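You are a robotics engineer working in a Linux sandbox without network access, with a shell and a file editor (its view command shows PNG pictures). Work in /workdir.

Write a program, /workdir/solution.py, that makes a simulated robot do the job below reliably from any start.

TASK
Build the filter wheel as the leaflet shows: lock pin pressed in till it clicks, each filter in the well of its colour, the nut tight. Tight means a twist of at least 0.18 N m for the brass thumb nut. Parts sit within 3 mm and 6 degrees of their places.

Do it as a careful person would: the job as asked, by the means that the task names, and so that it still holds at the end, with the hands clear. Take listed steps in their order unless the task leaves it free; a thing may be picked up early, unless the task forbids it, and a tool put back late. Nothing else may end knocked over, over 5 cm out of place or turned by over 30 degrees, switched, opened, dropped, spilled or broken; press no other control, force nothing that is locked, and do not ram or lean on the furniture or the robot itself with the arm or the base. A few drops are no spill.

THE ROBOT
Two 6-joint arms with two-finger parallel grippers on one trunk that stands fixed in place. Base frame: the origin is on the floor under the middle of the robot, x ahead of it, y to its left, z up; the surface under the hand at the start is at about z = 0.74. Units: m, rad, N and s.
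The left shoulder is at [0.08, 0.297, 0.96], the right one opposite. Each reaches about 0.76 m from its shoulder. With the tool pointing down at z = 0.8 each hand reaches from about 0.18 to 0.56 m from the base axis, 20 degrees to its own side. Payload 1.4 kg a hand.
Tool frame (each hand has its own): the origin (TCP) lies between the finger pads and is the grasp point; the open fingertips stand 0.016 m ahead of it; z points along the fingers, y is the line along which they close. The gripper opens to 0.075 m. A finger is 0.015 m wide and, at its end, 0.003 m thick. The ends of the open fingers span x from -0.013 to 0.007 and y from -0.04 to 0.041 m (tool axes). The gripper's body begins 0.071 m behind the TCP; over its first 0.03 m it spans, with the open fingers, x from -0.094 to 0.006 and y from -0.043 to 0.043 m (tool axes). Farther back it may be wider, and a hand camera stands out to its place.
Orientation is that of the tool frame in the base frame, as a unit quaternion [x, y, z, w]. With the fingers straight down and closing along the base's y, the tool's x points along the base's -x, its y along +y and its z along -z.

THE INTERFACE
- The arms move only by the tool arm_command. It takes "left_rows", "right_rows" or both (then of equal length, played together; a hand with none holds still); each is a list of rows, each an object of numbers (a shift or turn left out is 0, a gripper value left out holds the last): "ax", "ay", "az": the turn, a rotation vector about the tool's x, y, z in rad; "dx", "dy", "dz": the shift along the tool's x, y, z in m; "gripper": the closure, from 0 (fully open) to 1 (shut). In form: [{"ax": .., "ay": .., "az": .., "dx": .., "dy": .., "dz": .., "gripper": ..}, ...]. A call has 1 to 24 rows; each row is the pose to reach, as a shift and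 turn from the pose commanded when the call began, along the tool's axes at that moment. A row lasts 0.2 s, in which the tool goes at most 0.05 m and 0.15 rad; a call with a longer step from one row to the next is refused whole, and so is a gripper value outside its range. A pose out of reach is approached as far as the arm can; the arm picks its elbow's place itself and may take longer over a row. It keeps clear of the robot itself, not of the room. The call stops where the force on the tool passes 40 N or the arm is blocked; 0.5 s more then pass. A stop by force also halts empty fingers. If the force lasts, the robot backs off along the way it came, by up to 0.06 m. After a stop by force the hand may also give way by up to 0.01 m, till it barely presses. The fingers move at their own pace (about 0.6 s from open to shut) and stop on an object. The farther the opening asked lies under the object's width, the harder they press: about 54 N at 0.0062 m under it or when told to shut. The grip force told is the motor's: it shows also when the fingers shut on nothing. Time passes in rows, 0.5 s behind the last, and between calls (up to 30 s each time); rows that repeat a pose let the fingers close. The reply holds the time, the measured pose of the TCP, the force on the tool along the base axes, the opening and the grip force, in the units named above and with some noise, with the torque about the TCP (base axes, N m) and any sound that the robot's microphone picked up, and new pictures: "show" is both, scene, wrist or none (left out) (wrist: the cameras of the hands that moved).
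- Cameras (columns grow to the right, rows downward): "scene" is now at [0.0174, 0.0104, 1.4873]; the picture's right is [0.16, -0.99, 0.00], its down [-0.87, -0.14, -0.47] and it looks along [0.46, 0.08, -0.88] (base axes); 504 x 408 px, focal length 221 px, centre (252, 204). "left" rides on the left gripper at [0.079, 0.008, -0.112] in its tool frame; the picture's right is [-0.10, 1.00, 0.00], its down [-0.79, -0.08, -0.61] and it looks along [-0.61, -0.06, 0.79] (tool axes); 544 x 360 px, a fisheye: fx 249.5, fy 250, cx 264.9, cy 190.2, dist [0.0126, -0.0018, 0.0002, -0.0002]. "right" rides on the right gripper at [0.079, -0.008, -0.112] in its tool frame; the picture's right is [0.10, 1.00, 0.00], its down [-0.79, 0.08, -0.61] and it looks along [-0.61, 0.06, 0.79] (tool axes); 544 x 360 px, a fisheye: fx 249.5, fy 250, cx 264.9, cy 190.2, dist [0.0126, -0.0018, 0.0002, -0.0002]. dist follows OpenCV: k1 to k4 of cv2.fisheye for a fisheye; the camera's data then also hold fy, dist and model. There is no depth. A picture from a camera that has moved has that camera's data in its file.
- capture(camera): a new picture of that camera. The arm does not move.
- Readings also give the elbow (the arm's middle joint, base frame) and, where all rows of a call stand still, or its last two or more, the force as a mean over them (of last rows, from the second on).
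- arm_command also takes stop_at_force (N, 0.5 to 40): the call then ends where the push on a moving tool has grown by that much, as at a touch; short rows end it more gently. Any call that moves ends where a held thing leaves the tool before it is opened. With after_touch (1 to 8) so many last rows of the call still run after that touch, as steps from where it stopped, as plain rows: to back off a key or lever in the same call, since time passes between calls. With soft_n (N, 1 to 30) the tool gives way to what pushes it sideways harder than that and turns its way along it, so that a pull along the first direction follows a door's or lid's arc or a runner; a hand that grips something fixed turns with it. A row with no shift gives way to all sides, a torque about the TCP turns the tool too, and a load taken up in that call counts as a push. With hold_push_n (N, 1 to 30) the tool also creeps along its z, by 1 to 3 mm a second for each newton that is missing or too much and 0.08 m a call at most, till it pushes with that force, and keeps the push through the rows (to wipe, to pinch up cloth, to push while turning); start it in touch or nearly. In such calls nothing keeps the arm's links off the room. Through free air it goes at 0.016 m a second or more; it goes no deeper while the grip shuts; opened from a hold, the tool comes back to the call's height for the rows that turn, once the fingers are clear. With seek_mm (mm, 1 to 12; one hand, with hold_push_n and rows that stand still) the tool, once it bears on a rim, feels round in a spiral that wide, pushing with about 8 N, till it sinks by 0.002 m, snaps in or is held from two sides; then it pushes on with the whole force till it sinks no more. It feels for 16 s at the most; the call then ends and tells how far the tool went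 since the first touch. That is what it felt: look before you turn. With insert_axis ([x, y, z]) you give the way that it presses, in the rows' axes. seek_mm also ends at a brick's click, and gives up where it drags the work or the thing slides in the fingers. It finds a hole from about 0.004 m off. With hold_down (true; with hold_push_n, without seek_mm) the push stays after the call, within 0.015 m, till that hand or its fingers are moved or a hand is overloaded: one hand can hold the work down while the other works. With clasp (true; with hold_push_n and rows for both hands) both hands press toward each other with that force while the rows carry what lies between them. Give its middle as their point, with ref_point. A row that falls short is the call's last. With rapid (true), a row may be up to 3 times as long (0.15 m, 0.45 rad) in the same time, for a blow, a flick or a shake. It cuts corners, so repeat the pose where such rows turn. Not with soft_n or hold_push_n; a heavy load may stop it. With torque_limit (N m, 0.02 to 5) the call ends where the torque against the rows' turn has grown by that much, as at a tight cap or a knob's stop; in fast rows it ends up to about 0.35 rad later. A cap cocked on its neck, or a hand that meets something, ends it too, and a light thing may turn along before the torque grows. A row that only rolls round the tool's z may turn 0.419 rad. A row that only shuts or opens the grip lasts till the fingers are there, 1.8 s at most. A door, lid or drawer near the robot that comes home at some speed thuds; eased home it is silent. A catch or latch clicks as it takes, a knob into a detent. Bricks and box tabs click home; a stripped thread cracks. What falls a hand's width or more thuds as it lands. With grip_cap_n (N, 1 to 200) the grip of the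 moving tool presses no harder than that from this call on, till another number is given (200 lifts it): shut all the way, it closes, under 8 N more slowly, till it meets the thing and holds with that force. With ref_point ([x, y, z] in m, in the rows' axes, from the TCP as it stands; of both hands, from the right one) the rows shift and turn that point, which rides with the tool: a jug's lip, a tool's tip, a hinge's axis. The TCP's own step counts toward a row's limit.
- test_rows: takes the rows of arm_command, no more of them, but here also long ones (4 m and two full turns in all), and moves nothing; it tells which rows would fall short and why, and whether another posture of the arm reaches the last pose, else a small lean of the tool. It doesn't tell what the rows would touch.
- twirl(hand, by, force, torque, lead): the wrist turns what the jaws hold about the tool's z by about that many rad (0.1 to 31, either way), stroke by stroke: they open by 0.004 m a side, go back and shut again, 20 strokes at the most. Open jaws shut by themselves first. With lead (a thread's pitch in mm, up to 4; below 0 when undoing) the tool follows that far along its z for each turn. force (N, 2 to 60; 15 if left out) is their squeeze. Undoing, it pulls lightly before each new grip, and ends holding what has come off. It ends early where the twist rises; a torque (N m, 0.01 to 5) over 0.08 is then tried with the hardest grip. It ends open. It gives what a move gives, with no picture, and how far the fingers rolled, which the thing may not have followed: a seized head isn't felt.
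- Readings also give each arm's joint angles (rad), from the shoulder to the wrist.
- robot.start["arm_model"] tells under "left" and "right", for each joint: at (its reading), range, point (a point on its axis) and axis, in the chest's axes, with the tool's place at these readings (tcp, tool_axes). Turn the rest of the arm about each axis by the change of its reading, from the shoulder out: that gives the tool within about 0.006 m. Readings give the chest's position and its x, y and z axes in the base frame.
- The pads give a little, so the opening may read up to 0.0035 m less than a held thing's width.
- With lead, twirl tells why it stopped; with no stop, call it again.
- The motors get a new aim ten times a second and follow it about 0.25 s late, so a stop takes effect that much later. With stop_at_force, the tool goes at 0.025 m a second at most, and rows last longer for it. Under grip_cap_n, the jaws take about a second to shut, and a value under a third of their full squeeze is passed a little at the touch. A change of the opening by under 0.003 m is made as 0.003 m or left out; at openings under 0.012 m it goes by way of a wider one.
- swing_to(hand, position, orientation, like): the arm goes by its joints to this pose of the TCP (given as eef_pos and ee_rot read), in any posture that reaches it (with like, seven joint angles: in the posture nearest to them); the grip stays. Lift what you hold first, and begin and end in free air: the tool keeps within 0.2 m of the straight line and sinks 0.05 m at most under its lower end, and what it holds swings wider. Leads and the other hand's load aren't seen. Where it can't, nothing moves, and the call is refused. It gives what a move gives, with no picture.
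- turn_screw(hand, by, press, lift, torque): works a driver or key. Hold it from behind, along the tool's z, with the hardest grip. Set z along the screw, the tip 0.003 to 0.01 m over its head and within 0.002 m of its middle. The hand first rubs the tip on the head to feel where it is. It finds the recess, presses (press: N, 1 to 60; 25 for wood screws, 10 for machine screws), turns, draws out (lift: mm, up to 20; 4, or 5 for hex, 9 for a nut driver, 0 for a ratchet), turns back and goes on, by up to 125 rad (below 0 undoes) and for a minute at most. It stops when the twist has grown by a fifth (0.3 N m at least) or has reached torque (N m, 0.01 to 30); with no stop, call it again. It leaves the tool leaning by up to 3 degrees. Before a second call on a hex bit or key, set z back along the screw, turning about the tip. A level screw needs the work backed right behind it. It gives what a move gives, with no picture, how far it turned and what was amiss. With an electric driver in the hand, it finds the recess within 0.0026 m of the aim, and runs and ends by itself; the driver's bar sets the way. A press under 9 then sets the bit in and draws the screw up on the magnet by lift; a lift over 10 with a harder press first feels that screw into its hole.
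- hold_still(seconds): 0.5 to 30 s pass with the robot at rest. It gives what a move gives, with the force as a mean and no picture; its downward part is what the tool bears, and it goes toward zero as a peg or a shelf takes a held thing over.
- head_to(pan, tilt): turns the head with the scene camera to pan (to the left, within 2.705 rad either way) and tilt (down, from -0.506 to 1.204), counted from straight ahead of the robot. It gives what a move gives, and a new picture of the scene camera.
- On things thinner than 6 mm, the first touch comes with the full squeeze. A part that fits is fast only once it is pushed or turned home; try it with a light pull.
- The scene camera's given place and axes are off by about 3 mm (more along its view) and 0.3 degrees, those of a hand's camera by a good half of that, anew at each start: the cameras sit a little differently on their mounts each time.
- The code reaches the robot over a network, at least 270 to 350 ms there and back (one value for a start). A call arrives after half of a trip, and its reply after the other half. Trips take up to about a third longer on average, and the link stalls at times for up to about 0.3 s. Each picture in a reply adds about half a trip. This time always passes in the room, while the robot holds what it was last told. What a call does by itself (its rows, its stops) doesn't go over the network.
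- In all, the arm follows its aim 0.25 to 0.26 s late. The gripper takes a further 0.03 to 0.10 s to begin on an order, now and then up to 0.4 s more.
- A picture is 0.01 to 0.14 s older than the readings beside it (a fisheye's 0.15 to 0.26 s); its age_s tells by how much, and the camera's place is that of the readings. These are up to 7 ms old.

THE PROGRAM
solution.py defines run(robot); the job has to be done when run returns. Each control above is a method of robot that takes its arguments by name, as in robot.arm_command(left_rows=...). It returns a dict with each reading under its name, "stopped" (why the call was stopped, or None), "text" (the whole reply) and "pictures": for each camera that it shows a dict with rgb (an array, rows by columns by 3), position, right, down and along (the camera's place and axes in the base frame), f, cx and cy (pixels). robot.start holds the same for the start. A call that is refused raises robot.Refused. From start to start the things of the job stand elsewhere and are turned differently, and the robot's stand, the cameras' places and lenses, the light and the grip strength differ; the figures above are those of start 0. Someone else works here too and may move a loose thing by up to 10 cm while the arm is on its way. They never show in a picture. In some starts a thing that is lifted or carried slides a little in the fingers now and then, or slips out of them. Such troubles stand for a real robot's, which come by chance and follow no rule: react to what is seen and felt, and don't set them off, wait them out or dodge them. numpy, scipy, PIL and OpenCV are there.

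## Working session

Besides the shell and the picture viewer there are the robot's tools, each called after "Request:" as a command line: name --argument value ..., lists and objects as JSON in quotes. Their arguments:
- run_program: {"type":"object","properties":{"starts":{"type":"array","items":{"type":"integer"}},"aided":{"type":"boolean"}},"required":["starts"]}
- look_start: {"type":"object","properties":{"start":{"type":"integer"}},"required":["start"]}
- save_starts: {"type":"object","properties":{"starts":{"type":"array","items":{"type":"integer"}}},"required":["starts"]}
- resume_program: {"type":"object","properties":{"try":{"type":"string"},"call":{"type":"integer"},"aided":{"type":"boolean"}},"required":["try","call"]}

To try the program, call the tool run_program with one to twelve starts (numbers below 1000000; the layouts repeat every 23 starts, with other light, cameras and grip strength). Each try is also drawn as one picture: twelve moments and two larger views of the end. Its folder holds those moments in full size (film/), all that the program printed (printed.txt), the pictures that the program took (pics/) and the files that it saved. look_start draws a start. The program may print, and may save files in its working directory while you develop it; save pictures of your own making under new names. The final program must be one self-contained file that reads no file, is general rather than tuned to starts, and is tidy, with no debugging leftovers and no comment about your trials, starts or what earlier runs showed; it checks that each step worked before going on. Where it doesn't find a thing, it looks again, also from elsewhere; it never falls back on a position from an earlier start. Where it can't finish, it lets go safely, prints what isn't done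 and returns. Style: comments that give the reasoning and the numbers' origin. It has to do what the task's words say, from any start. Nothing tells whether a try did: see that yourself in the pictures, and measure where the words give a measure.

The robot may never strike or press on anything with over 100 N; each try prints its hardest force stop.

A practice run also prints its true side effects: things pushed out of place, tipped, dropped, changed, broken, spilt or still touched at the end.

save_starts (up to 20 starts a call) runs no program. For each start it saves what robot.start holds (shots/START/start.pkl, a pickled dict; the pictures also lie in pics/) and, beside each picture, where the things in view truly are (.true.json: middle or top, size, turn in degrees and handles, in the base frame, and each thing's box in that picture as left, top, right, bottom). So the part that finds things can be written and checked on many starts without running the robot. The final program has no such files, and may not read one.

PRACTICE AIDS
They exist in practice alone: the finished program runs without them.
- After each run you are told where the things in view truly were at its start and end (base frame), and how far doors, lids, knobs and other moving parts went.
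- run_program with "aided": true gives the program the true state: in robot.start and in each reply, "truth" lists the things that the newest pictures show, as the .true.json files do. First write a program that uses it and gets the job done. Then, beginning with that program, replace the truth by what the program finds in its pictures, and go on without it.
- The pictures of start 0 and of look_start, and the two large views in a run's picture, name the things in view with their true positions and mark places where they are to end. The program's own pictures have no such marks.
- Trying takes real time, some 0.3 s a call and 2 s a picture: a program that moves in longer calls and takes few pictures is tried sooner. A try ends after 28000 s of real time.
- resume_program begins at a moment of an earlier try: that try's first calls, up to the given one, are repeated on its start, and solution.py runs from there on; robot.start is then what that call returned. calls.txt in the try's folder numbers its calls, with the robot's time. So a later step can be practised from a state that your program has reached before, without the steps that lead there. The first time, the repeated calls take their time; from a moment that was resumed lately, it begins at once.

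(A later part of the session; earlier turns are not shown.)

```bash
cd /workdir && cat src/d_arm.py src/a_geom.py
```

```text
# ---------------------------------------------------------------- moving an arm

def hull(opening):
    """Spheres (x, y, z, radius) that trace the outside of a hand, in the tool's axes."""
    half, spheres = opening / 2 / MM, []
    for z in (16.8, 13.8, 8, 1, -6, -14, -23, -33, -45, -57):
        thick = max(5.7 - 0.176 * z, 3.1 - 0.412 * z)
        back = 6 if z > 14 else 0.895 * z - 19.3
        for x in np.linspace(back, 6.6, 2 + int((6.6 - back) / 9)):
            spheres += [(x, s * y, z, 0) for s in (-1, 1) for y in (half, half + thick)]
    # The rack that drives the fingers; the body; the camera on its bracket; the wrist.
    spheres += itertools.product((-94, -75), np.linspace(-43, 43, 7), (-54, -68), [0])
    spheres += itertools.product(np.linspace(-82, -6, 5), np.linspace(-33, 33, 4), (-83, -103), [14])
    spheres += [(x, y, z, r) for x, z, r in ((82, -114, 24), (50, -125, 22), (20, -125, 22)) for y in (-8, 8)]
    spheres += [(-44, 0, z, 55) for z in (-150, -190, -230)]
    return np.array(spheres) * MM


class Arm:
    """Drives one hand. The poses that it is given are true ones, as the belief has them."""

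    def __init__(self, robot, world, side):
        self.robot, self.world, self.side = robot, world, side
        self.hand = world.hands[side]
        self.chain = self.hand.chain
        self.aim = self.hand.q.copy()       # the commanded pose, as joint angles
        self.droop = np.zeros(3)            # how far the tool stays behind it with the present load
        self.held, self.parked, self.adrift, self.failed = None, False, False, []
        self.reply, self.told, self.view, self.seen = None, '', None, {}

    def take(self, reply):
        self.reply, self.told = reply, self.told + reply['text']
        self.hand.read(reply, None if reply['stopped'] else self.aim)
        self.adrift |= bool(reply['stopped']) or 'out of reach' in reply['text']
        if reply['stopped']:
            self.aim = self.hand.q.copy()
        if self.held:
            if self.hand.opening < GRIPS[self.held.name].width - 6 * MM:
                raise Lost(self.let_go(), 'has slipped from the fingers')
            self.world.belief.loosen(self.held.slot, 0.1 * self.held.loose)
        picture = (reply.get('pictures') or {}).get(self.side)
        if picture:
            self.view = View(picture, self.hand.camera)
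            self.seen = self.world.observe(self.view)

    def let_go(self):
        """The part in the hand stays behind, about where it is now."""
        part, self.held, self.droop = self.held, None, np.zeros(3)
        part.loose = spreads(4, 4, 8, 4)
        part.attach(self.world.table, 0.4 * part.loose)
        return part

    def send(self, path, opening=None, look=False, **options):
        """Play a list of joint vectors, one a row. Tells whether they were played to the end."""
        # A fisheye picture is up to 0.26 s old and the arm 0.26 s late: two rows let it settle.
        path, self.parked, self.told = list(path) + [path[-1]] * 2 * look, False, ''
        for first in range(0, len(path), 24):
            p, R = self.chain.forward(self.aim)[:2]
            rows = []
            for q in path[first:first + 24]:
                place, axes = self.chain.forward(q)[:2]
                step = np.r_[(place - p) @ R, rotvec(R.T @ axes)]
                rows.append(dict(zip(('dx', 'dy', 'dz', 'ax', 'ay', 'az'), step.tolist())))
            if opening is not None:
                rows[0]['gripper'] = float(np.clip(1 - opening / 0.075, 0, 1))
            show = {'show': 'wrist'} if look and first + 24 >= len(path) else {}
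            reply = self.robot.arm_command(**{self.side + '_rows': rows}, **show, **options)
            self.aim = q
            self.take(reply)
            if reply['stopped']:
                if 'torque_limit' in options:
                    return False
                raise Trouble(reply['stopped'])
        return True

    def stay(self, opening=None, look=False):
        """Stand still; four rows give the fingers the time to move."""
        self.send([self.aim] * (1 if opening is None else 4), opening, look)

    def anchor(self):
        """In free air: after a stop the commanded pose is only roughly known, so name it outright."""
        aim = np.clip(self.hand.q, self.chain.low + 0.01, self.chain.high - 0.01)
        p, R = self.chain.forward(aim)[:2]
        reply = self.robot.swing_to(hand=self.side, position=p.tolist(), like=np.insert(aim, 2, 0).tolist(),
                                    orientation=Rotation.from_matrix(R).as_quat().tolist())
        self.aim, self.adrift = aim, False
        self.take(reply)

    def shunned(self, p, R):
        """How often the hand has failed within about 3 cm and 20 degrees of this pose."""
        return sum(np.exp(-np.sum((p - place)[:2] ** 2) / 0.03 ** 2 - np.sum((R - axes) ** 2) / 0.5 ** 2)
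                   for place, axes in self.failed)

    def lag(self):
        return np.linalg.norm(self.chain.forward(self.aim)[0] - self.chain.forward(self.hand.q)[0])

    def pushing(self, q, force):
        """The aim that makes the soft joints push with this force on something that holds them at q."""
        return q + force @ self.chain.forward(q)[2][:3] / Chain.STIFF

    def joints(self, p, R):
        """The aim for a pose, with the weight of a held part made up for."""
        q = self.hand.joints_for(p + self.droop, R)[0]
        q = self.pushing(q, GRIPS[self.held.name].weight * EZ) if self.held else q
        return np.clip(q, self.chain.low + 0.01, self.chain.high - 0.01)

    def paced(self, corners, stride):
        """Rows from the aim through these joint vectors, none longer than stride. They start and
        end slowly: after an abrupt stop the soft arm overshoots by a quarter of its last step."""
        corners = np.array([self.aim, *corners])
        poses = [self.chain.forward(q)[:2] for q in corners]
        # A row may turn three times as many rad as it may go metres.
        costs = [max(np.linalg.norm(b[0] - a[0]), np.linalg.norm(rotvec(a[1].T @ b[1])) / 3) + 1e-9
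                 for a, b in zip(poses, poses[1:])]
        way, count = np.r_[0, np.cumsum(costs)], 4 + int(sum(costs) / stride) + int(min(sum(costs) / 0.03, 4))
        steps = np.minimum.reduce([np.arange(count) + 0.5, np.arange(count)[::-1] + 0.5, np.full(count, 4)])
        marks = way[-1] * np.cumsum(steps) / steps.sum()
        return list(np.array([np.interp(marks, way, column) for column in corners.T]).T)

    def straight(self, start, end):
        (p, R), turn = start, rotvec(end[1] @ start[1].T)
        count = 1 + int(max(np.linalg.norm(end[0] - p) / 0.02, np.linalg.norm(turn) / 0.08))
        return [self.joints(p + (end[0] - p) * k, rot(turn * k) @ R) for k in np.linspace(0, 1, count + 1)[1:]]

    def line(self, p, R, stride=0.025):
        return self.paced(self.straight(self.hand.pose(), (p, R)), stride)

    def easing(self, p, R):
        """Rows that end right at a pose: a shake that dies away leaves no joint stuck short of it."""
        rows = self.line(p, R)
        rows += [rows[-1]] * 9
        return rows[:-13] + [q + 3 * Chain.STICK * (-1) ** k * (1 - k / 12) for k, q in enumerate(rows[-13:])]

    def hover(self, p, R):
        """Ease to a pose in free air and look. Most of what the tool lacks is added to further aims."""
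        wanted = self.chain.forward(self.hand.joints_for(p, R)[0])[0]
        self.send(self.easing(p, R), look=True)
        self.droop += 0.8 * (wanted - self.chain.forward(self.hand.q)[0])
        self.droop = np.clip(self.droop, -8 * MM, 8 * MM)

    def rise(self, height, **options):
        p, R = self.hand.pose()
        self.send(self.line(p + height * EZ, R), **options)

    def bulk(self, opening):
        """Spheres around the hand and what it holds."""
        spheres = hull(opening)
        if self.held:
            p, R = self.held.local()
            rims = np.array([solid.at + polar(solid.radius, angle, z) for solid in self.held.solids
                             for z in (solid.low, solid.high) for angle in np.arange(0, 360, 30) * DEG])
            spheres = np.vstack([spheres, np.c_[p + rims @ R.T, np.zeros(len(rims))]])
        return spheres

    def travel(self, p, R, opening=None, look=False):
        """Rise, go round the shoulder, and come down. A part is carried no higher than it takes to
        clear things, so that it would not fall far; an empty hand keeps more distance."""
        world, start = self.world, self.hand.pose()
        spheres = self.bulk(max(self.hand.opening, opening or 0))
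        margin = (22 if self.held else 45) * MM
        floor = TABLE + (0.2 if not world.parts['lamp'].known else 0.03 if self.held else 0.08)
        first, last = self.joints(*start), self.joints(p, R)
        shares = np.linspace(0, 1, 2 + int(np.abs(last - first).max() / 0.04))
        places, turns = zip(*[self.hand.pose_at(first + k * (last - first)) for k in shares])
        places, apart = np.array(places), [self.held] if self.held else []
        for place, axes in zip(places, turns):
            place[2] = max(min(start[0][2], p[2]), floor - np.min(spheres[:, :3] @ axes[2] - spheres[:, 3]))
            while place[2] < TABLE + 0.3 and world.clearance(place, axes, spheres, *apart) < margin:
                place[2] += 5 * MM
        # Climb ahead of time, by 15 mm a step, and from and to the two ends.
        heights = np.r_[max(places[0, 2], start[0][2]), places[1:-1, 2], max(places[-1, 2], p[2])]
        steps = np.abs(np.arange(len(shares))[:, None] - np.arange(len(shares)))
        places[:, 2] = np.max(heights - 15 * MM * np.maximum(steps - 1, 0), axis=1)
        if places[0, 2] > start[0][2] + 4 * MM:
            self.rise(places[0, 2] - start[0][2])
        if self.adrift:
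            self.anchor()
        descend = places[-1, 2] > p[2] + 2 * MM
        self.send(self.paced([self.joints(*pose) for pose in zip(places[1:], turns[1:])], 0.035),
                  opening, look and not descend)
        if descend:
            self.send(self.line(p, R), look=look)
        if self.lag() > 35 * MM:        # friction accounts for up to 20 mm at full stretch
            self.adrift = True
            self.failed.append((p, R))
            raise Trouble('the hand falls short of its goal')

    def park(self):
        """Swing out to the arm's own side, out of the head camera's view of the table."""
        if not self.parked:
            away = 50 * DEG * np.sign(self.chain.shoulder[1])
            self.travel(self.chain.shoulder * [1, 1, 0] + polar(0.27, away, 1.0), attitude(away, 0))
            self.parked = True

    def vantage(self, point, distance, aside):
        """A pose from which the camera has a point in the middle of its picture, or None."""
        yaw = heading(point - self.chain.shoulder) + aside
        for lean, back in itertools.product(np.arange(-10, 41, 10) * DEG, (1, 1.25, 1.5)):
            R = attitude(yaw, lean)
            p = point - R @ (self.hand.lens_at + back * distance * self.hand.lens_axes[:, 2])
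            if self.hand.joints_for(p, R)[1] > 0.1 and self.world.clearance(p, R, hull(0.075)) > 0.03:
                return p, R
        return None
"""Build the filter wheel: collar, diffuser, turret, lock pin, six filter cells, keeper, washer, nut.

The motors place the fingers to some millimetres only, and the parts fit to about one. So each
picture is fitted with models of the parts and of the fingers, and every move is aimed by that fit.
Each step is checked by sight or by feel; after a setback the part is looked for and tried again.
"""
import itertools
from collections import Counter, namedtuple

import cv2
import numpy as np
from scipy.optimize import linear_sum_assignment
from scipy.spatial.transform import Rotation

MM = 1e-3
DEG = np.pi / 180
TABLE = 0.74
EX, EY, EZ = np.eye(3)
DOWN = np.diag([-1.0, 1.0, -1.0])       # fingers straight down, closing along the base's y


class Trouble(Exception):
    """A step did not work out."""


class Lost(Trouble):
    """A part is not where it was believed to be."""

    def __init__(self, part, how='is not where it was'):
        super().__init__(f'the {part.name} {how}')
        self.part = part


# ---------------------------------------------------------------- geometry

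def rot(vector):
    return cv2.Rodrigues(np.asarray(vector, float))[0]


def rotvec(R):
    return Rotation.from_matrix(R).as_rotvec()


def unit(v):
    return v / (np.linalg.norm(v, axis=-1, keepdims=True) + 1e-12)


def skew(v):
    return np.array([[0, -v[2], v[1]], [v[2], 0, -v[0]], [-v[1], v[0], 0]])


def wrap(angle):
    return (angle + np.pi) % (2 * np.pi) - np.pi


def heading(v):
    return np.arctan2(v[1], v[0])


def pitch(v):
    return np.arctan2(v[0], v[2])


def polar(radius, angle, z=0.0):
    return np.array([radius * np.cos(angle), radius * np.sin(angle), z])


def attitude(yaw, lean):
    """Tool axes for fingers that lean from the vertical toward the direction yaw.

    With a positive lean the hand's camera is on the low side."""
    return rot(yaw * EZ) @ rot(-lean * EY) @ DOWN


class Lens:
    """Pinhole or OpenCV fisheye projection, in the camera's axes."""

    def __init__(self, picture):
        self.f = np.array([picture['f'], picture.get('fy', picture['f'])], float)
        self.centre = np.array([picture['cx'], picture['cy']], float)
        self.bend = None if picture.get('dist') is None else [*picture['dist'][::-1], 1.0]

    def project(self, points):
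        if self.bend is None:
            return points[..., :2] / np.maximum(points[..., 2:], MM) * self.f + self.centre
        off = np.linalg.norm(points[..., :2], axis=-1, keepdims=True) + 1e-12
        angle = np.arctan2(off, points[..., 2:])
        return points[..., :2] * angle * np.polyval(self.bend, angle ** 2) / off * self.f + self.centre

    def rays(self, pixels):
        flat = (pixels - self.centre) / self.f
        off = np.linalg.norm(flat, axis=-1, keepdims=True) + 1e-12
        if self.bend is None:
            angle = np.arctan(off)
        else:
            angle = off
            for _ in range(3):
                angle = off / np.polyval(self.bend, angle ** 2)
        return np.concatenate([flat / off * np.sin(angle), np.cos(angle)], -1)


class Chain:
    """Kinematics of one arm, from robot.start['arm_model']."""

    JOINTS = [0, 1, 3, 4, 5, 6]         # the third of the seven readings is no real joint
    BEND = 0.36     # with a straighter elbow its friction would read as the 40 N that stop a call
    FOLD = 2.75     # with a sharper elbow the hand may meet the upper arm
    # Measured on the arms: each joint's stiffness in N m/rad, and how far its aim must lead before
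    # it breaks loose, in rad, signed so that a shake of all of them barely moves the tool.
    STIFF = np.array([40, 80, 80, 10, 10, 8])
    STICK = np.array([4, 12, -12, 8, 5, 5]) * 1e-3

    def __init__(self, start, side):
        model = start['arm_model'][side]
        origin, axes = np.array(start['chest position']), np.array(start['chest axes']).T
        self.home = np.array(model['at'])[self.JOINTS]
        self.low, self.high = np.array(model['range'])[self.JOINTS].T
        self.high[2] = self.FOLD
        self.points = np.array(model['point'])[self.JOINTS] @ axes.T + origin
        self.axes = unit(np.array(model['axis'])[self.JOINTS] @ axes.T)
        self.tcp = axes @ model['tcp'] + origin
        self.tool = Rotation.from_matrix(axes @ np.array(model['tool_axes']).T).as_matrix()
        self.shoulder = self.points[0]
        rest = self.home.copy()
        rest[0] -= heading(np.cross(self.axes[1], EZ)) / self.axes[0, 2]
        rest[4] -= np.arcsin(self.axes[5] @ self.axes[3]) / (np.cross(self.axes[4], self.axes[5]) @ self.axes[3])
        rest[5] = 0
        p, R, J, points = self.forward(rest)
        axes = J[3:].T
        wrist = points[5] + axes[5] * (axes[5] @ (points[4] - points[5]))
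        self.rest = rest, R, axes, points, wrist, R.T @ (wrist - p)

    def forward(self, q):
        """Tool place, tool axes, 6 x 6 Jacobian, and a point on each joint's axis."""
        R, shift = np.eye(3), np.zeros(3)
        axes, points = np.empty((6, 3)), np.empty((6, 3))
        for i in range(6):
            axes[i], points[i] = R @ self.axes[i], R @ self.points[i] + shift
            R = R @ rot(self.axes[i] * (q[i] - self.home[i]))
            shift = points[i] - R @ self.points[i]
        p = R @ self.tcp + shift
        return p, R @ self.tool, np.hstack([np.cross(axes, p - points), axes]).T, points

    def inverse(self, p, R, bend=BEND):
        """Joint angles, elbow up, for a tool pose, and their margin: how far they are from a stop
        in rad, or from the end of the reach in dm; negative if the pose is out of reach.

        The arm is a base turn, three pitch joints in one plane, and a yaw and a roll joint whose
        axes meet. All is reckoned from a rest pose that has that plane along the base's x."""
        rest, tool, axes, points, wrist, in_tool = self.rest
        target = p + R @ in_tool - self.shoulder
        back = rot(-heading(target) * EZ)
        turn = back @ R @ tool.T
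        roll_axis = turn @ axes[5]
        swivel = np.arcsin(np.clip(roll_axis[1] / np.cross(axes[4], axes[5])[1], -1, 1))
        dip = wrap(pitch(roll_axis) - pitch(axes[5]))
        roll = cv2.Rodrigues(rot(-swivel * axes[4]) @ rot(-dip * EY) @ turn)[0].ravel() @ axes[5]
        span = back @ target + self.shoulder - rot(dip * EY) @ (wrist - points[3]) - points[1]
        upper, fore = points[2] - points[1], points[3] - points[2]
        a, b, c = (np.hypot(v[0], v[2]) for v in (upper, fore, span))
        spare = np.sqrt(a * a + b * b + 2 * a * b * np.cos(bend)) - c
        c += min(spare, 0)
        lift, drop = np.arccos(np.clip([(a * a + c * c - b * b) / (2 * a * c),
                                        (b * b + c * c - a * a) / (2 * b * c)], -1, 1))
        first, second = pitch(span) - lift - pitch(upper), pitch(span) + drop - pitch(fore)
        q = rest + [heading(target) * axes[0, 2], first, second - first, dip - second, swivel, roll]
        return q, min(10 * spare, np.min(q - self.low), np.min(self.high - q))

    def loads(self, q):
        """Each joint's torque from 1 kg at the elbow, at the wrist and in the hand, in N m."""
        p, R, J, points = self.forward(q)
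        torque = np.zeros(6)
        for place, carriers in ((points[2], 2), (points[3], 3), (p + R @ [-0.04, 0, -0.13], 6)):
            moments = np.cross(place - points[:carriers], -9.81 * EZ)
            torque[:carriers] += np.sum(J[3:, :carriers].T * moments, axis=1)
        return torque
```

```bash
cd /workdir && cat src/b_shapes.py
```

```text
# ---------------------------------------------------------------- shapes
#
# Sizes are in mm, each part with its origin in the middle of its underside. They are the
# parts' own, as measured with the hand cameras. Colours are linear RGB over the table's.

BLACK, GREY, STEEL = (0.05, 0.05, 0.05), (0.38, 0.4, 0.46), (1.3, 1.33, 1.4)
WHITE, BRASS, SLATE = (1.9, 1.95, 2.05), (0.6, 0.36, 0.04), (0.115, 0.125, 0.155)
GLOW, DARK = (1.7, 1.5, 0.7), (0.08, 0.08, 0.08)
TINTS = {'purple': (0.4, 0.13, 0.85), 'blue': (0.085, 0.31, 1.25), 'green': (0.07, 0.65, 0.19),
         'yellow': (1.6, 1.18, 0.06), 'orange': (1.6, 0.48, 0.07), 'red': (1.18, 0.08, 0.075)}
# In the hand's shadow these may be brighter or darker than the table: only their outlines tell.
PALE = ('diffuser', 'washer')
# The wells lie on a 52 mm circle, at these angles from the turret's tab.
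WELLS = {name: polar(52 * MM, angle * DEG) for name, angle in
         dict(purple=210, blue=150, green=90, yellow=30, orange=330, red=270).items()}
WINDOW = np.array([0, -52, 38]) * MM
SOCKET = np.array([88, 0, 38]) * MM


class Tube:
    """An upright cylinder, perhaps with holes (x, y, radius) right through it."""

    def __init__(self, colour, radius, low, high, at=(0, 0), bore=0, holes=(), bevel=0.0,
                 edges='top foot wall bore'):
        self.colour, self.edges = np.array(colour), edges.split()
        self.radius, self.low, self.high, self.bevel = np.array([radius, low, high, bevel]) * MM
        self.at, self.bore = np.array([*at[:2], 0]) * MM, bore * MM
        self.holes = [np.array(hole) * MM for hole in ([(*at[:2], bore)] if bore else holes)]
        self.middle = self.at + EZ * (self.low + self.high) / 2
        self.span = np.hypot(self.radius, (self.high - self.low) / 2)

    @staticmethod
    def chord(origin, rays, x, y, radius):
        """Where rays enter and leave an endless upright cylinder (NaN for a miss)."""
        offset, flat = origin[:2] - (x, y), rays[:, :2]
        a, b = np.sum(flat * flat, axis=1) + 1e-12, flat @ offset
        square = b * b - a * (offset @ offset - radius ** 2)
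        root = np.sqrt(np.where(square > 0, square, np.nan))
        return (-b - root) / a, (-b + root) / a

    def hit(self, origin, rays):
        """Distance along each ray (inf for a miss) and the surface's normal there."""
        faces = (np.array([[self.low], [self.high]]) - origin[2]) / (rays[:, 2] + 1e-12)
        enter, leave = self.chord(origin, rays, *self.at[:2], self.radius)
        near, far = np.maximum(enter, faces.min(0)), np.minimum(leave, faces.max(0))
        outward = (origin + near[:, None] * rays - self.at) * [1, 1, 0] / self.radius
        normals = np.where((near > enter)[:, None], -np.sign(rays[:, 2:]) * EZ, outward)
        for hole in self.holes:
            enter, leave = self.chord(origin, rays, *hole)
            inside = (enter < near) & (near < leave)
            near = np.where(inside, leave, near)
            normals[inside] = -0.8 * EZ     # little light gets into a hole
        return np.where((near < far) & (near > 0), near, np.inf), normals

    def curves(self, step):
        """Edges as (points, tangents, outward directions, radius of rounding)."""
        rims = (('top', self.radius - self.bevel, self.high - self.bevel, 1, 1, self.bevel),
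                ('foot', self.radius - self.bevel, self.low + self.bevel, 1, -1, self.bevel),
                ('bore', self.bore, self.high, -1, 1, 0))
        for name, radius, z, out, up, rounding in rims:
            if name in self.edges and radius > 0:
                count = int(np.clip(2 * np.pi * radius / step, 8, 80))
                angles = (np.arange(count) + 0.5) * 2 * np.pi / count
                radial = np.c_[np.cos(angles), np.sin(angles), 0 * angles]
                yield self.at + radius * radial + z * EZ, np.cross(EZ, radial), unit(out * radial + up * EZ), rounding
        if 'wall' in self.edges:
            for sense in (1, -1):
                yield line(self.at + (self.low + self.bevel) * EZ,
                           self.at + (self.high - self.bevel) * EZ, step, None, self.radius, sense)

    def gap(self, points):
        """Distance of points from the solid, holes not counted; negative inside."""
        out = np.linalg.norm((points - self.at)[:, :2], axis=1) - self.radius
        up = np.maximum(self.low - points[:, 2], points[:, 2] - self.high)
        return np.hypot(np.maximum(out, 0), np.maximum(up, 0)) + np.minimum(np.maximum(out, up), 0)


def line(a, b, step, outward, rounding, sense=1):
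    count = int(np.clip(np.linalg.norm(b - a) / step, 1, 30))
    points = a + np.outer((np.arange(count) + 0.5) / count, b - a)
    tangents = np.tile(sense * unit(b - a), (count, 1))
    return points, tangents, None if outward is None else np.tile(outward, (count, 1)), rounding


class Block:
    """A convex solid: all points with normal . point <= offset for each (normal, offset)."""

    def __init__(self, colour, planes, middle, span, lines=()):
        planes = np.array(planes, float)
        planes /= np.linalg.norm(planes[:, :3], axis=1, keepdims=True)
        self.colour, self.normals, self.offsets = np.array(colour), planes[:, :3], planes[:, 3] * MM
        self.middle, self.span, self.lines = np.array(middle) * MM, span * MM, lines

    def hit(self, origin, rays):
        slope = rays @ self.normals.T + 1e-12
        reach = (self.offsets - self.normals @ origin) / slope
        entries = np.where(slope < 0, reach, -np.inf)
        near, far = entries.max(1), np.where(slope > 0, reach, np.inf).min(1)
        return np.where((near < far) & (near > 0), near, np.inf), self.normals[entries.argmax(1)]

    def curves(self, step):
        for a, b, outward, rounding in self.lines:
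            yield line(np.array(a) * MM, np.array(b) * MM, step, unit(np.array(outward, float)), rounding * MM)

    def gap(self, points):
        beyond = points @ self.normals.T - self.offsets
        return beyond.max(1)


def box(colour, low, high, rounding=None):
    """An upright box; with a radius of rounding its twelve edges can be fitted to a picture."""
    low, high = np.array(low, float), np.array(high, float)
    middle, half, lines = (low + high) / 2, (high - low) / 2, []
    if rounding is not None:
        for axis, signs in itertools.product(range(3), itertools.product((-1, 1), repeat=2)):
            outward, along = np.insert(signs, axis, 0), np.eye(3)[axis] * (half[axis] - 2 * rounding)
            centre = middle + outward * (half - rounding)
            lines.append((centre - along, centre + along, outward, rounding))
    planes = np.vstack([np.c_[np.eye(3), high], -np.c_[np.eye(3), low]])
    return Block(colour, planes, middle, np.linalg.norm(half), lines)


def cell(tint):
    """A black ring with a coloured band, and glass at both ends."""
    return [Tube(BLACK, 15.95, 0, 14.8, bevel=0.3),
            Tube(tint, 15.96, 5, 10.8, edges='top'),
            Tube(tint, 13.05, -0.1, 15.1, edges='top foot')]


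def leaflet():
    """An A3 sheet that leans back by 30 degrees, with its pictures as dark patches."""
    up, back = np.array([0.5, 0, 0.866]), np.array([0.866, 0, -0.5])

    def patch(shade, left, right, low, high, proud=0.3, deep=0):
        planes = [(*up, high), (*-up, -low), (*EY, -left), (*-EY, right), (*-back, proud), (*back, deep)]
        middle = up * (low + high) / 2 - EY * (left + right) / 2
        return Block((shade,) * 3, planes, middle, np.hypot(right - left, high - low) / 2 + deep)

    return [patch(1.4, -212, 212, 0, 303, proud=0, deep=6),
            patch(0.2, -145, -60, 22, 72), patch(0.25, 62, 142, 9, 74),
            patch(0.5, -190, -120, 105, 148), patch(0.55, -102, 199, 92, 130),
            patch(0.15, -194, -117, 193, 237), patch(0.5, -93, 172, 190, 232),
            patch(0.6, -206, 0, 272, 292)]


SHAPES = {
    'floor': [box((np.nan,) * 3, (-1500, -1500, -2), (0, 1500, -1))],   # masks what lies off the table
    'leaflet': leaflet(),
    'lamp': [box(SLATE, (-100, -88, 1.4), (104, 88, 38), rounding=4),
             Tube(STEEL, 22.1, 38, 41, at=WINDOW / MM, bore=18.5, edges='top'),
             Tube(GLOW, 18.5, 38, 38.2, at=WINDOW / MM, edges=''),
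             Tube(WHITE, 8.85, 38, 51, at=SOCKET / MM, bore=3.1, edges='top wall bore'),
             Tube(SLATE, 5, 38, 86, edges=''),
             Tube(GREY, 3, 86, 104, edges='')],
    'turret': [Tube(GREY, 78, 0.4, 4.2, holes=[(*well[:2] / MM, 14) for well in WELLS.values()],
                    edges='top foot'),
               Tube(GREY, 10.5, 0.4, 4.1, at=SOCKET / MM, bore=3.5, edges='top foot'),
               Tube(GREY, 15, 4.2, 34, bore=5.5, edges='top wall bore'),
               *[Tube(TINTS[name], 20.4, 4.2, 9, at=well / MM, bore=16.5, edges='top foot bore')
                 for name, well in WELLS.items()]],
    'collar': [Tube(BRASS, 12, 0, 14, bore=5.5, bevel=0.3, edges='top foot wall')],
    'diffuser': [Tube(WHITE, 17.7, 0, 11.9, edges='top')],
    'pin': [Tube(TINTS['red'], 7, 14, 34, bevel=0.8), Tube(GREY, 2.5, 0, 14, edges='wall')],
    'holder': [Tube(SLATE, 24, 0, 2.5, edges='top foot'), Tube(SLATE, 20, 2.5, 20, bore=3.6, edges='top wall bore')],
    **{name: cell(tint) for name, tint in TINTS.items()},
    'keeper': [Tube(BLACK, 39.1, 0, 2, bore=15.5, edges='top foot'), Tube(BLACK, 19.5, 2, 14, bore=15.5)],
    'washer': [Tube(WHITE, 17.85, 0, 10, bore=3.4, edges='top bore')],
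    'nut': [Tube(BRASS, 14.1, 4, 15, bore=3.1, bevel=0.3, edges='top wall bore'),
            Tube(BRASS, 8.5, 0, 4, bore=3.1, edges='')],
}

# Where test_rows says that a hand meets the robot's body, with 20 mm to spare.
TRUNK = box(DARK, (-300, -500, 0), (175, 500, 865))

# The diameter that the jaws take, and from where to where along the axis; how far above the part's
# underside the fingers must end, to clear the rims around its seat (mm); its weight (N).
Grip = namedtuple('Grip', 'width low high clear weight')
GRIPS = {name: Grip(*np.array(sizes) * MM, weight) for name, (*sizes, weight) in dict(
    collar=(24, 0, 14, 2, 0.4), diffuser=(35.4, 0, 12, 4, 0.15), turret=(30, 4, 34, 12, 2.6),
    pin=(14, 14, 34, 17, 0.05), keeper=(39, 2, 14, 3.5, 0.2), washer=(35.7, 0, 10, 1, 0.25),
    nut=(28, 4, 15, 5, 0.6), **dict.fromkeys(TINTS, (32, 0, 15, 6, 0.35))).items()}
TWINS = [('collar', 'nut'), ('diffuser', 'washer'), tuple(TINTS)]     # parts of like shape


def waist(name):
    return (GRIPS[name].low + GRIPS[name].high) / 2 * EZ


def axis_of(yaw, tilt):
    return rot(yaw * EZ) @ rot(-tilt * EY) @ EZ


def underside(name, tilt):
    """How far a tilted part reaches below the middle of its gripped length."""
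    return max(solid.radius * abs(np.sin(tilt)) + (waist(name)[2] - z) * np.cos(tilt)
               for solid in SHAPES[name] for z in (solid.low, solid.high))


def hand_shape(opening):
    """The two wedge fingers and the gripper's body, in the tool's axes."""
    solids, half = [], opening / 2 / MM
    for s in (-1, 1):
        common = [(1, 0, 0, 6.6), (0, -s, 0, -half), (0, 0, 1, 16.8), (0, 0, -1, 75),
                  (-1, 0, 0.895, 19.3), (0, s, 0, half + 24)]
        corners = [(-34, 1.1, -16.5), (-6.9, -0.5, 13.8), (6, 0, 16.85), (6.6, 2.7, 17.1),
                   (6.65, 7.67, -11.2), (6.8, 20.4, -42)]
        corners = [(x, s * (half + y), z) for x, y, z in corners]
        outline = [(a, b, out, 0) for a, b, out in
                   zip(corners, corners[1:], [(0, -s, 0), (0, -s, 0), EZ, (0, s, 0), (0, s, 0)])]
        middle = (-30, s * (half + 10), -35)
        solids += [Block(DARK, common + [(0, s, 0.176, half + 5.7)], middle, 70, outline),
                   Block(DARK, common + [(0, s, 0.412, half + 3.1)], middle, 70)]
    # The body is marked as of unknown colour, which masks it in the pictures.
    return solids + [box((np.nan,) * 3, (-94, -max(half + 30, 55), -200), (9, max(half + 30, 55), -57))]
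```

```bash
cd /workdir && ls runs/050_start89 | head; cat runs/050_start89/printed.txt | head -40; cat tmp/sheet.py tmp/zoom.py tmp/fake62.py; grep -n "" runs/050_start89/calls.txt | sed -n 1,5p
```

```text
calls.txt
film
film.png
pics
printed.txt
solution.py
Setback: the tab has been pushed off the socket
Setback: there is no place to put the pin down
Setback: there is no place to put the pin down
Setback: there is no place to put the pin down
Setback: there is no place to put the pin down
Setback: there is no place to put the pin down
Setback: there is no place to put the pin down
Setback: there is no place to put the pin down
Setback: there is no place to put the pin down
Setback: there is no place to put the pin down
Setback: there is no place to put the pin down
Setback: there is no place to put the pin down
Setback: there is no place to put the pin down
Setback: there is no place to put the pin down
Setback: there is no place to put the pin down
Setback: there is no place to put the pin down
Setback: there is no place to put the pin down
Setback: there is no place to put the pin down
Setback: there is no place to put the pin down
Setback: there is no place to put the pin down
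Setback: there is no place to put the pin down
Stopped: there is no place to put the pin down. Not done: pin, purple, blue, green, yellow, orange, red, keeper, washer, nut
import sys,glob,cv2,numpy as np
# sheet.py RUN first last [step] : contact sheet of pictures numbered first..last
rows=[]
a=sys.argv[1:]
while a:
    run,lo,hi=a[:3]; a=a[3:]
    fs=sorted(glob.glob('/workdir/runs/%s/pics/*.png'%run),key=lambda p:int(p.split('/')[-1].split('_')[0]))
    fs=[f for f in fs if int(lo)<=int(f.split('/')[-1].split('_')[0])<=int(hi)]
    for f in fs:
        im=cv2.imread(f); im=im[60:300,70:430] if 'scene' in f else im[40:340,45:495]
        im=cv2.resize(im,(258,172),interpolation=cv2.INTER_AREA); cv2.putText(im,run.split('start')[1]+' '+f.split('/')[-1][:-4],(3,12),0,.42,(0,255,255),1); rows.append(im)
    while len(rows)%6: rows.append(0*rows[0])
cv2.imwrite('/workdir/tmp/a.png',np.vstack([np.hstack(rows[i:i+6]) for i in range(0,len(rows),6)]))
import sys,glob,cv2,numpy as np
run,lo,hi,x0,y0,x1,y1=sys.argv[1],*map(int,sys.argv[2:8]); n=int(sys.argv[8]) if len(sys.argv)>8 else 5
fs=sorted(glob.glob('/workdir/runs/%s/pics/*.png'%run),key=lambda p:int(p.split('/')[-1].split('_')[0]))
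ims=[]
for f in fs:
    if lo<=int(f.split('/')[-1].split('_')[0])<=hi:
        s=1540//n/(x1-x0); im=cv2.resize(cv2.imread(f)[y0:y1,x0:x1],None,fx=s,fy=s,interpolation=cv2.INTER_CUBIC); cv2.putText(im,f.split('/')[-1][:-4],(3,im.shape[0]-6),0,.5,(0,255,255),1); ims.append(im)
while len(ims)%n: ims.append(0*ims[0])
cv2.imwrite('/workdir/tmp/a.png',np.vstack([np.hstack(ims[i:i+n]) for i in range(0,len(ims),n)]))
"""Replays an unaided try from its pictures alone."""
import sys,glob,json,os; sys.path.insert(0,'/workdir/dev')
import core; from dv import *
class Stop(BaseException): pass
run,sn,last=sys.argv[1],sys.argv[2],int(sys.argv[3]); want=list(map(int,sys.argv[4:])); ims=[]
start=pickle.load(open('/workdir/shots/%s/start.pkl'%sn,'rb'))
files=[f for f in sorted(glob.glob('/workdir/runs/%s/pics/*.png'%run),key=lambda p:int(p.split('/')[-1].split('_')[0])) if '/000_' not in f]
def pic(f):
    p={k:(np.array(v) if k in('position','right','down','along') else v) for k,v in json.load(open(f[:-3]+'json')).items()}; p['rgb']=cv2.imread(f)[...,::-1].copy(); return p
class Fake:
    Refused=KeyError
    def __init__(s): s.start=start; s.i=0; s.open=dict(left=.075,right=.075); s.n=0
    def next(s,cam):
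        f=files[s.i]; s.i+=1; s.n=int(f.split('/')[-1].split('_')[0]); s.pic=pic(f)
        if cam not in f or s.n>last: print('end at',f); raise Stop
        return s.pic
    def head_to(s,**k): return dict(pictures=dict(scene=s.next('scene')))
    def arm_command(s,show=None,**k):
        side='left' if 'left_rows' in k else 'right'; rows=k[side+'_rows']; arm=job.arms[side=='right']; r=rows[-1]
        p,R=arm.chain.forward(arm.aim)[:2]; p,R=p+R@[r['dx'],r['dy'],r['dz']],R@rot([r['ax'],r['ay'],r['az']])
        if 'gripper' in rows[0]: s.open[side]=GRIPS[job.cur].width-.001 if rows[0]['gripper']==1 else .075*(1-rows[0]['gripper'])
        out=dict(stopped=None,text='')
        if show:
            c=s.next(side); out['pictures']={side:c}; R=camera_axes(c)@arm.hand.lens_axes.T; p1=c['position']-R@arm.hand.lens_at
            if np.linalg.norm(p1-p)>.03: print('  far',s.n,(p1-p)*1e3)
            p=p1
        elif all(np.allclose([x['dx'],x['dy'],x['dz']],0,atol=1e-6) for x in rows): p,R=arm.chain.forward(arm.hand.q)[:2]
        q=arm.chain.inverse(p,R,0)[0]
        out.update({side+'_eef_pos':p,side+'_joint angles':np.insert(q,2,0),side+'_opening':s.open[side],side+'_finger_force':0}); return out
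class J(Job):
    def advance(s,part): s.cur=part.name; print('step',part.name,F.n); return Job.advance(s,part)
    def clamp(s,part,stand): s.cur=part.name; return Job.clamp(s,part,stand)
    def lower(s,*a,**k):
        def say(t):
            if s.arm.held.name=='pin': b=s.arm.held; print(' ',t,F.n,'tip',((b.pose()[0]-s.lamp.point(SEATS['pin'][0]))@s.lamp.pose()[1]*1e3).round(1),'axis',(b.pose()[1][:,2]@s.lamp.pose()[1]/DEG).round(1)[:2],'tab %.1f'%(heading(s.lamp.pose()[1].T@s.parts['turret'].pose()[1][:,0])/DEG))
        say('above'); Job.lower(s,*a,**k); say('lower')
    def follow_turret(s):
        a=s.tab_miss(); t=time.time()
        try: Job.follow_turret(s)
        finally: print('  follow',F.n,'%.1f -> %.1f'%(-a/DEG,-s.tab_miss()/DEG),'shows %.2f lamp %.2f  %.1fs'%(s.world.shows(s.arm.view,s.turret),s.arm.seen.get('lamp',-1),time.time()-t))
take=Arm.take
def t(a,reply):
    take(a,reply)
    if reply.get('pictures') and F.n in want: ims.append(overlay(job.world,a.view,F.pic['rgb'],4,None)[120:760,760:1400].copy()); cv2.putText(ims[-1],str(F.n),(4,20),0,.6,(0,0,255),2)
Arm.take=t
F=Fake(); job=J(F)
try: job.build()
except Stop: pass
if ims: montage(ims,3,'/workdir/tmp/a.png')
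1:1 4.5 s arm_command
2:2 8.6 s arm_command
3:3 10.1 s head_to
4:4 23.3 s arm_command
5:5 25.4 s arm_command
```

```bash
cd /workdir && sed -n 1,360p src/c_vision.py
```

```text
# ---------------------------------------------------------------- what is where
#
# One Kalman filter holds the errors of all poses: parts, cameras, and the arms' joints. The
# pictures then place the parts relative to the real fingers, whatever the motors read.

class Belief:
    def __init__(self):
        self.x, self.P = np.zeros(0), np.zeros((0, 0))

    def add(self, spread):
        slot = np.arange(len(spread)) + len(self.x)
        self.x, self.P = np.pad(self.x, (0, len(slot))), np.pad(self.P, (0, len(slot)))
        self.loosen(slot, spread)
        return slot

    def loosen(self, slot, spread):
        self.P[slot, slot] += np.square(spread)

    def fade(self, slot, keep, spread):
        """Keep only a share of what is known about these errors."""
        self.x[slot] *= keep
        self.P[slot] *= np.reshape(keep, (-1, 1))
        self.P[:, slot] *= keep
        self.loosen(slot, np.sqrt(1 - np.square(keep)) * spread)

    def solve(self, prior, H, miss, weight):
        """One Gauss-Newton step on the measurements and the prior; gives the new covariance."""
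        weighted = H.T * weight
        P = np.linalg.solve(np.eye(len(prior)) + self.P @ weighted @ H, self.P)
        self.x = prior + P @ (weighted @ (miss + H @ (self.x - prior)))
        return (P + P.T) / 2


def spreads(side, up, tilt, turn):
    """Standard deviations of a pose, from mm and degrees."""
    return np.array([side * MM, side * MM, up * MM, tilt * DEG, tilt * DEG, turn * DEG])


class Frame:
    """A pose relative to a parent frame (None: the base), with six errors in the belief."""

    def __init__(self, belief, parent, p, R, spread):
        self.belief, self.slot = belief, belief.add(np.zeros(6))
        self.put(parent, p, R, spread)

    def put(self, parent, p, R, spread):
        self.parent, self.p, self.R = parent, np.array(p, float), R
        self.belief.fade(self.slot, np.zeros(6), spread)

    def local(self):
        error = self.belief.x[self.slot]
        return self.p + error[:3], rot(error[3:]) @ self.R

    def pose(self):
        p, R = self.local()
        if self.parent is None:
            return p, R
        origin, axes = self.parent.pose()
        return origin + axes @ p, axes @ R

    def point(self, offset):
        p, R = self.pose()
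        return p + R @ offset

    def jacobian(self, at):
        """How each error shifts (rows 0-2) and turns (3-5) a point that rides on this frame."""
        if self.parent is None:
            J, axes = np.zeros((6, len(self.belief.x))), np.eye(3)
        else:
            J, axes = self.parent.jacobian(at), self.parent.pose()[1]
        J[:3, self.slot[:3]] = J[3:, self.slot[3:]] = axes
        J[:3, self.slot[3:]] = -skew(at - self.pose()[0]) @ axes
        return J

    def attach(self, parent, spread):
        """From now on ride on another frame, from the present pose and with what is known of it."""
        (p, R), (origin, axes) = self.pose(), parent.pose()
        change = np.eye(len(self.belief.x))
        change[self.slot] = np.kron(np.eye(2), axes.T) @ (self.jacobian(p) - parent.jacobian(p))
        self.belief.P = change @ self.belief.P @ change.T
        self.belief.x[self.slot] = 0
        self.parent, self.p, self.R = parent, axes.T @ (p - origin), axes.T @ R
        self.belief.loosen(self.slot, spread)


class Body(Frame):
    """A part: a frame with a shape."""

    def __init__(self, belief, name):
        super().__init__(belief, None, np.zeros(3), np.eye(3), np.zeros(6))
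        self.name, self.solids, self.known = name, SHAPES[name], False
        self.middle = self.solids[0].middle
        self.span = max(np.linalg.norm(s.middle - self.middle) + s.span for s in self.solids)
        self.loose = np.zeros(6)        # how it can get out of place where it is now


class Hand:
    """The true pose of a tool. The arm's mount is off a little, and each joint is off from its
    reading by a constant, by a sag that goes with its load, and by a rest that changes as the
    arm moves (play, mostly)."""

    OFFSET = np.array([12, 18, 18, 45, 30, 50]) * 1e-3      # the 2 to 6 degrees sit in the wrist
    SAG = np.array([0, 0.4, 1.8, 8, 1, 0]) * 1e-3           # rad per N m of Chain.loads
    REST = np.array([2.5, 1.5, 2.5, 2.5, 1.5, 1.5]) * 1e-3
    name = 'hand'

    def __init__(self, belief, start, side):
        self.belief, self.side, self.chain = belief, side, Chain(start, side)
        self.slot = belief.add(np.r_[self.OFFSET, 0.5 * self.SAG + 5e-4, self.REST])
        self.mount = Frame(belief, None, self.chain.shoulder, np.eye(3),
                           np.array([10 * MM, 4 * MM, 4 * MM, 0.005, 0.015, 0]))
        # At the start the tool's pose is known from the arm's model, to more digits than it reads.
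        self.q, self.push, picture = self.chain.home, np.zeros(6), start['pictures'][side]
        self.lens_at = self.chain.tool.T @ (picture['position'] - self.chain.tcp)
        self.lens_axes = self.chain.tool.T @ camera_axes(picture)
        self.camera = Frame(belief, self, self.lens_at, self.lens_axes, spreads(1.6, 1.8, 0.15, 0.15))
        self.middle, self.span = np.array([-0.02, 0, -0.03]), 0.2
        self.read(start)

    def read(self, reply, aim=None):
        # Angles and quaternion come rounded to about 0.1 degrees; a picture's axes are finer.
        picture = (reply.get('pictures') or {}).get(self.side)
        angles = np.array(reply[self.side + '_joint angles'])[Chain.JOINTS]
        R = camera_axes(picture) @ self.lens_axes.T if picture else self.chain.forward(angles)[1]
        q = self.chain.inverse(np.array(reply[self.side + '_eef_pos']), R, bend=0)[0]
        keep = np.full(6, np.exp(-np.linalg.norm(q - self.q) / 1.0))
        keep[0] *= np.exp(-abs(q[0] - self.q[0]) / 0.01)    # the base joint has play both ways
        # What a joint lags behind its aim, beyond its friction, is a push, and that bends the arm too.
        lag = np.zeros(6) if aim is None else aim - q
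        push = Chain.STIFF * (lag - np.clip(lag, -abs(Chain.STICK), abs(Chain.STICK)))
        self.belief.fade(self.slot[12:], keep * np.exp(-np.linalg.norm(push - self.push) / 5), self.REST)
        self.q, self.push, self.torque = q, push, self.chain.loads(q) - push
        self.opening = reply[self.side + '_opening']
        self.solids = hand_shape(self.opening)

    def error(self, torque):
        offset, sag, rest = self.belief.x[self.slot].reshape(3, 6)
        return offset + (self.SAG + sag) * torque + rest

    def pose_at(self, q, torque=None):
        p, R = self.chain.forward(q + self.error(self.chain.loads(q) if torque is None else torque))[:2]
        origin, axes = self.mount.pose()
        return origin + axes @ (p - self.chain.shoulder), axes @ R

    def pose(self):
        return self.pose_at(self.q, self.torque)

    def joints_for(self, p, R):
        """The joint readings at which the tool truly has this pose, and their margin."""
        origin, axes = self.mount.pose()
        q, margin = self.chain.inverse(self.chain.shoulder + (p - origin) @ axes, axes.T @ R)
        q = q - self.error(self.chain.loads(q))
        return q, min(margin, np.min(q - self.chain.low), np.min(self.chain.high - q))

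    def jacobian(self, at):
        joints = self.chain.forward(self.q + self.error(self.torque))[2]
        joints[:3] -= skew(at - self.pose()[0]) @ joints[3:]
        J = self.mount.jacobian(at)
        J[:, self.slot] = np.hstack([joints, joints * self.torque, joints])
        return J


def camera_axes(picture):
    axes = np.array([picture['right'], picture['down'], picture['along']], float).T
    return Rotation.from_matrix(axes).as_matrix()


def cast(scene, eye, rays):
    """Trace rays into a list of (body, place, axes): distance, colour, and index of the body."""
    depth, colour = np.full(len(rays), np.inf), np.ones((len(rays), 3))
    owner = np.full(len(rays), -1)
    for k, (body, p, R) in enumerate(scene):
        origin, local = (eye - p) @ R, rays @ R
        if not passing(origin, local, body).size:
            continue
        for solid in body.solids:
            some = passing(origin, local, solid)
            if some.size:
                reach, normals = solid.hit(origin, local[some])
                first = reach < depth[some]
                some = some[first]
                depth[some], owner[some] = reach[first], k
                colour[some] = np.outer(np.interp(normals[first] @ R[2], (-1, 0, 1), (0.1, 0.35, 1)), solid.colour)
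    return depth, colour, owner


def passing(origin, rays, thing):
    """Which rays pass through a thing's bounding sphere."""
    offset = thing.middle - origin
    square = offset @ offset - thing.span ** 2
    return np.flatnonzero(rays @ offset > (np.sqrt(square) if square > 0 else -np.inf))


def sample(image, pixels, how=cv2.INTER_LINEAR):
    return cv2.remap(image, pixels.astype(np.float32), None, how, borderMode=cv2.BORDER_REPLICATE)


def blur(image, sigma):
    return cv2.GaussianBlur(image, (0, 0), sigma)


def features(colour):
    """Log brightness and two log colour ratios: a shadow or a colour cast only shifts them."""
    mix = np.array([[1, 1, 1], [2.5, -2.5, 0], [1.25, 1.25, -2.5]]).T / 3
    floor = 0.05 + 0.08 * colour.max(-1, keepdims=True)
    return (np.log(colour + floor) @ mix).astype(np.float32)


def outlines(image):
    """The direction of each edge as a doubled angle, of a length that goes to 1 with its contrast.
    Metal may be brighter or darker than what is behind it; this is the same either way."""
    slopes = (cv2.Sobel(image, cv2.CV_32F, *order, scale=1 / 8) for order in ((1, 0), (0, 1)))
    gx, gy = (slope - blur(slope, 2) for slope in slopes)       # a shadow's even slope is no edge
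    xx, yy, xy = (blur(np.sum(term, axis=2), 0.7) for term in (gx * gx, gy * gy, gx * gy))
    return np.dstack([xx - yy, 2 * xy]) / (xx + yy + 0.025 ** 2)[..., None]


class View:
    """A picture, and the frame of the camera that took it."""

    def __init__(self, picture, camera):
        self.camera, self.lens = camera, Lens(picture)
        # Blur mixes light, not its code, so edges are measured in linear light.
        light = (np.asarray(picture['rgb'], np.float32) / 255) ** 2.2
        self.size = np.array(light.shape[1::-1])
        # The table is the largest bright surface; its colour serves as white.
        flat = light[::4, ::4].reshape(-1, 3)
        ranked = flat[np.argsort(flat.sum(1))]
        white = np.median(ranked[int(0.7 * len(flat)):int(0.95 * len(flat))], axis=0)
        self.light = light / white
        self.features = features(self.light)

    def project(self, points):
        p, R = self.camera.pose()
        return self.lens.project((points - p) @ R)

    def rays(self, pixels):
        return self.lens.rays(pixels) @ self.camera.pose()[1].T

    def inside(self, pixels):
        ok = np.all((pixels > 3) & (pixels < self.size - 4), axis=-1)
        if self.lens.bend is not None:      # the fisheye's corners are black
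            ok &= np.linalg.norm(pixels - self.lens.centre, axis=-1) < 258
        return ok

    def slopes(self, points):
        """Pixels per metre at these points: one 2 x 3 matrix each."""
        moved = self.project(points[:, None] + np.vstack([np.zeros(3), 1e-5 * np.eye(3)]))
        return (moved[:, 1:] - moved[:, :1]).transpose(0, 2, 1) / 1e-5

    def sensitivity(self, body, points, slopes):
        """How the belief's errors move points of a body along directions of the picture."""
        origin = body.pose()[0]
        relative = body.jacobian(origin) - self.camera.jacobian(origin)
        return np.hstack([slopes, np.cross(points - origin, slopes)]) @ relative

    def template(self, scene, k, absent=False):
        """Render the scene's k-th body, and what rides on it, with a rim of its surroundings;
        or, if absent, the same patch without it.

        Gives the pixel grid, features, weights, and the share of the body that can be seen."""
        body, p, R = scene[k]
        eye = self.camera.pose()[0]
        ring = np.array([polar(1.15 * body.span, angle * DEG) for angle in range(15, 360, 30)])
        middle = p + R @ body.middle
        toward = unit(middle - eye)
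        across = unit(np.cross(toward, self.camera.pose()[1][:, 0]))
        outline = self.project(middle + ring[:, :2] @ [across, np.cross(toward, across)])
        low, high = np.maximum(outline.min(0) - 3, -30), np.minimum(outline.max(0) + 3, self.size + 30)
        if np.any(high - low < 6) or toward @ self.camera.pose()[1][:, 2] < 0:
            return None
        step = max(1, int(np.ceil(max(high - low) / 64)))
        grid = np.stack(np.meshgrid(*[np.arange(int(a), b, step) for a, b in zip(low, high)]), -1)
        rays = self.rays(grid.reshape(-1, 2))
        _, colour, owner = cast(scene, eye, rays)
        owner = owner.reshape(grid.shape[:2])
        usable = self.inside(grid) & ~np.isnan(colour[:, 0]).reshape(owner.shape)
        riders = [i for i, thing in enumerate(scene) if i == k or getattr(thing[0], 'parent', None) is body]
        own = np.isin(owner, riders) & usable
        whole = np.sum(cast(scene[k:k + 1], eye, rays)[2] == 0)
        if own.sum() < 12:
            return None
        rim = 2 * int(np.clip(0.15 * np.sqrt(own.sum()), 2, 4)) + 1
        weight = cv2.dilate(own.astype(np.uint8), np.ones((rim, rim))) * usable
        hand = np.isin(owner, [i for i, thing in enumerate(scene) if thing[0].name == 'hand'])
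        weight *= 1 - cv2.dilate(hand.astype(np.uint8), np.ones((3, 3)))
        if absent:
            colour = cast([thing for i, thing in enumerate(scene) if i not in riders], eye, rays)[1]
        looks = features(blur(np.nan_to_num(colour, nan=0.1).reshape(*owner.shape, 3), 0.7))
        return grid, looks, weight.astype(np.float32), own.sum() / whole

    def evidence(self, scene, k):
        """Other things may look like the k-th body: only what it explains beyond them counts."""
        drawn = [self.template(scene, k, absent) for absent in (False, True)]
        present, absent = (self.match(*d[:3], 2)[0].max() if d else 0 for d in drawn)
        return present - max(absent, 0) ** 2

    def match(self, grid, looks, weight, reach, shaded=True):
        """Agreement (-1 to 1) of a template with the picture, for each shift up to reach px."""
        step = grid[0, 1, 0] - grid[0, 0, 0]
        count = int(np.ceil(reach / step))
        spans = [grid[0, 0, i] + step * np.arange(-count, grid.shape[1 - i] + count) for i in (0, 1)]
        patch = sample(blur(self.features, 0.4 * step) if step > 1 else self.features,
                       np.stack(np.meshgrid(*spans), -1))
        weight = weight / (weight.sum() + 1e-6)

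        def mean(image, kernel=weight):
            return cv2.matchTemplate(image, kernel, cv2.TM_CCORR)

        def likeness(seen, drawn, level=0.0):
            power = mean(np.sum(seen ** 2, axis=2)) - level + np.sum(weight * np.sum(drawn ** 2, axis=2))
            return 2 * mean(seen, drawn * weight[..., None]) / (power + 1e-3)

        lines = outlines(looks)
        agreement = likeness(outlines(patch), lines * np.linalg.norm(lines, axis=2, keepdims=True))
        if shaded:
            level = sum(mean(plane) ** 2 for plane in cv2.split(patch))
            agreement = (2 * agreement + likeness(patch, looks - np.tensordot(weight, looks, 2), level)) / 3
        shifts = step * np.arange(-count, count + 1)
        return agreement, np.stack(np.meshgrid(shifts, shifts), -1)

    def edges(self, scene, k):
        """Points on the visible edges of the scene's k-th body, in its own axes, with their
        tangents and the step in colour to be expected across them."""
        body, p, R = scene[k]
        eye = self.camera.pose()[0]
        origin = (eye - p) @ R
        pixel = max(np.linalg.norm(body.middle - origin), 0.12) / self.lens.f[0]
        found = []
        for solid in body.solids:
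            for points, tangents, outward, rounding in solid.curves(4 * pixel):
                sight = unit(points - origin)
                side = unit(np.cross(sight, tangents))
                if outward is None:     # a wall's outline: where the line of sight grazes it
                    back = rounding / np.linalg.norm(np.cross(points - origin, tangents), axis=1)[:, None]
                    side = side * np.sqrt(np.maximum(1 - back ** 2, 0)) - back * np.cross(tangents, side)
                else:                   # a rounded edge: its outline if it has one, else its middle
                    facing = np.sum(side * outward, axis=1, keepdims=True)
                    side = np.where(np.abs(facing) > 0.7, side * np.sign(facing), outward)
                slack = np.full((len(points), 1), 0 if outward is None else rounding)
                found.append(np.hstack([points + rounding * side, tangents, slack]))
        points, tangents, slack = np.split(np.vstack(found), [3, 6], axis=1)
        world = p + points @ R.T
        pixels, normals, _ = self.across(world, tangents @ R.T)
        aside = normals * (1.2 + 0.5 * slack / pixel)
        depth, colour, _ = cast(scene, eye, self.rays(np.vstack([pixels, pixels - aside, pixels + aside])))
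        _, before, after = np.split(colour, 3)
        contrast = np.linalg.norm(np.sqrt(after) - np.sqrt(before), axis=1)
        keep = depth[:len(points)] > np.linalg.norm(world - eye, axis=1) - 1.5 * MM - 1.5 * slack[:, 0]
        keep &= self.inside(pixels) & (contrast > 0.2)
        return points[keep], tangents[keep], unit(after - before)[keep]

    def across(self, points, tangents):
        """Pixels of edge points, the edge's normals there, and pixels per metre along those."""
        slopes = self.slopes(points)
        normals = unit(np.einsum('nij,nj->ni', slopes, tangents))[:, ::-1] * [-1, 1]
        return self.project(points), normals, np.einsum('ni,nij->nj', normals, slopes)

    def measure(self, body, points, tangents, steps, reach):
```

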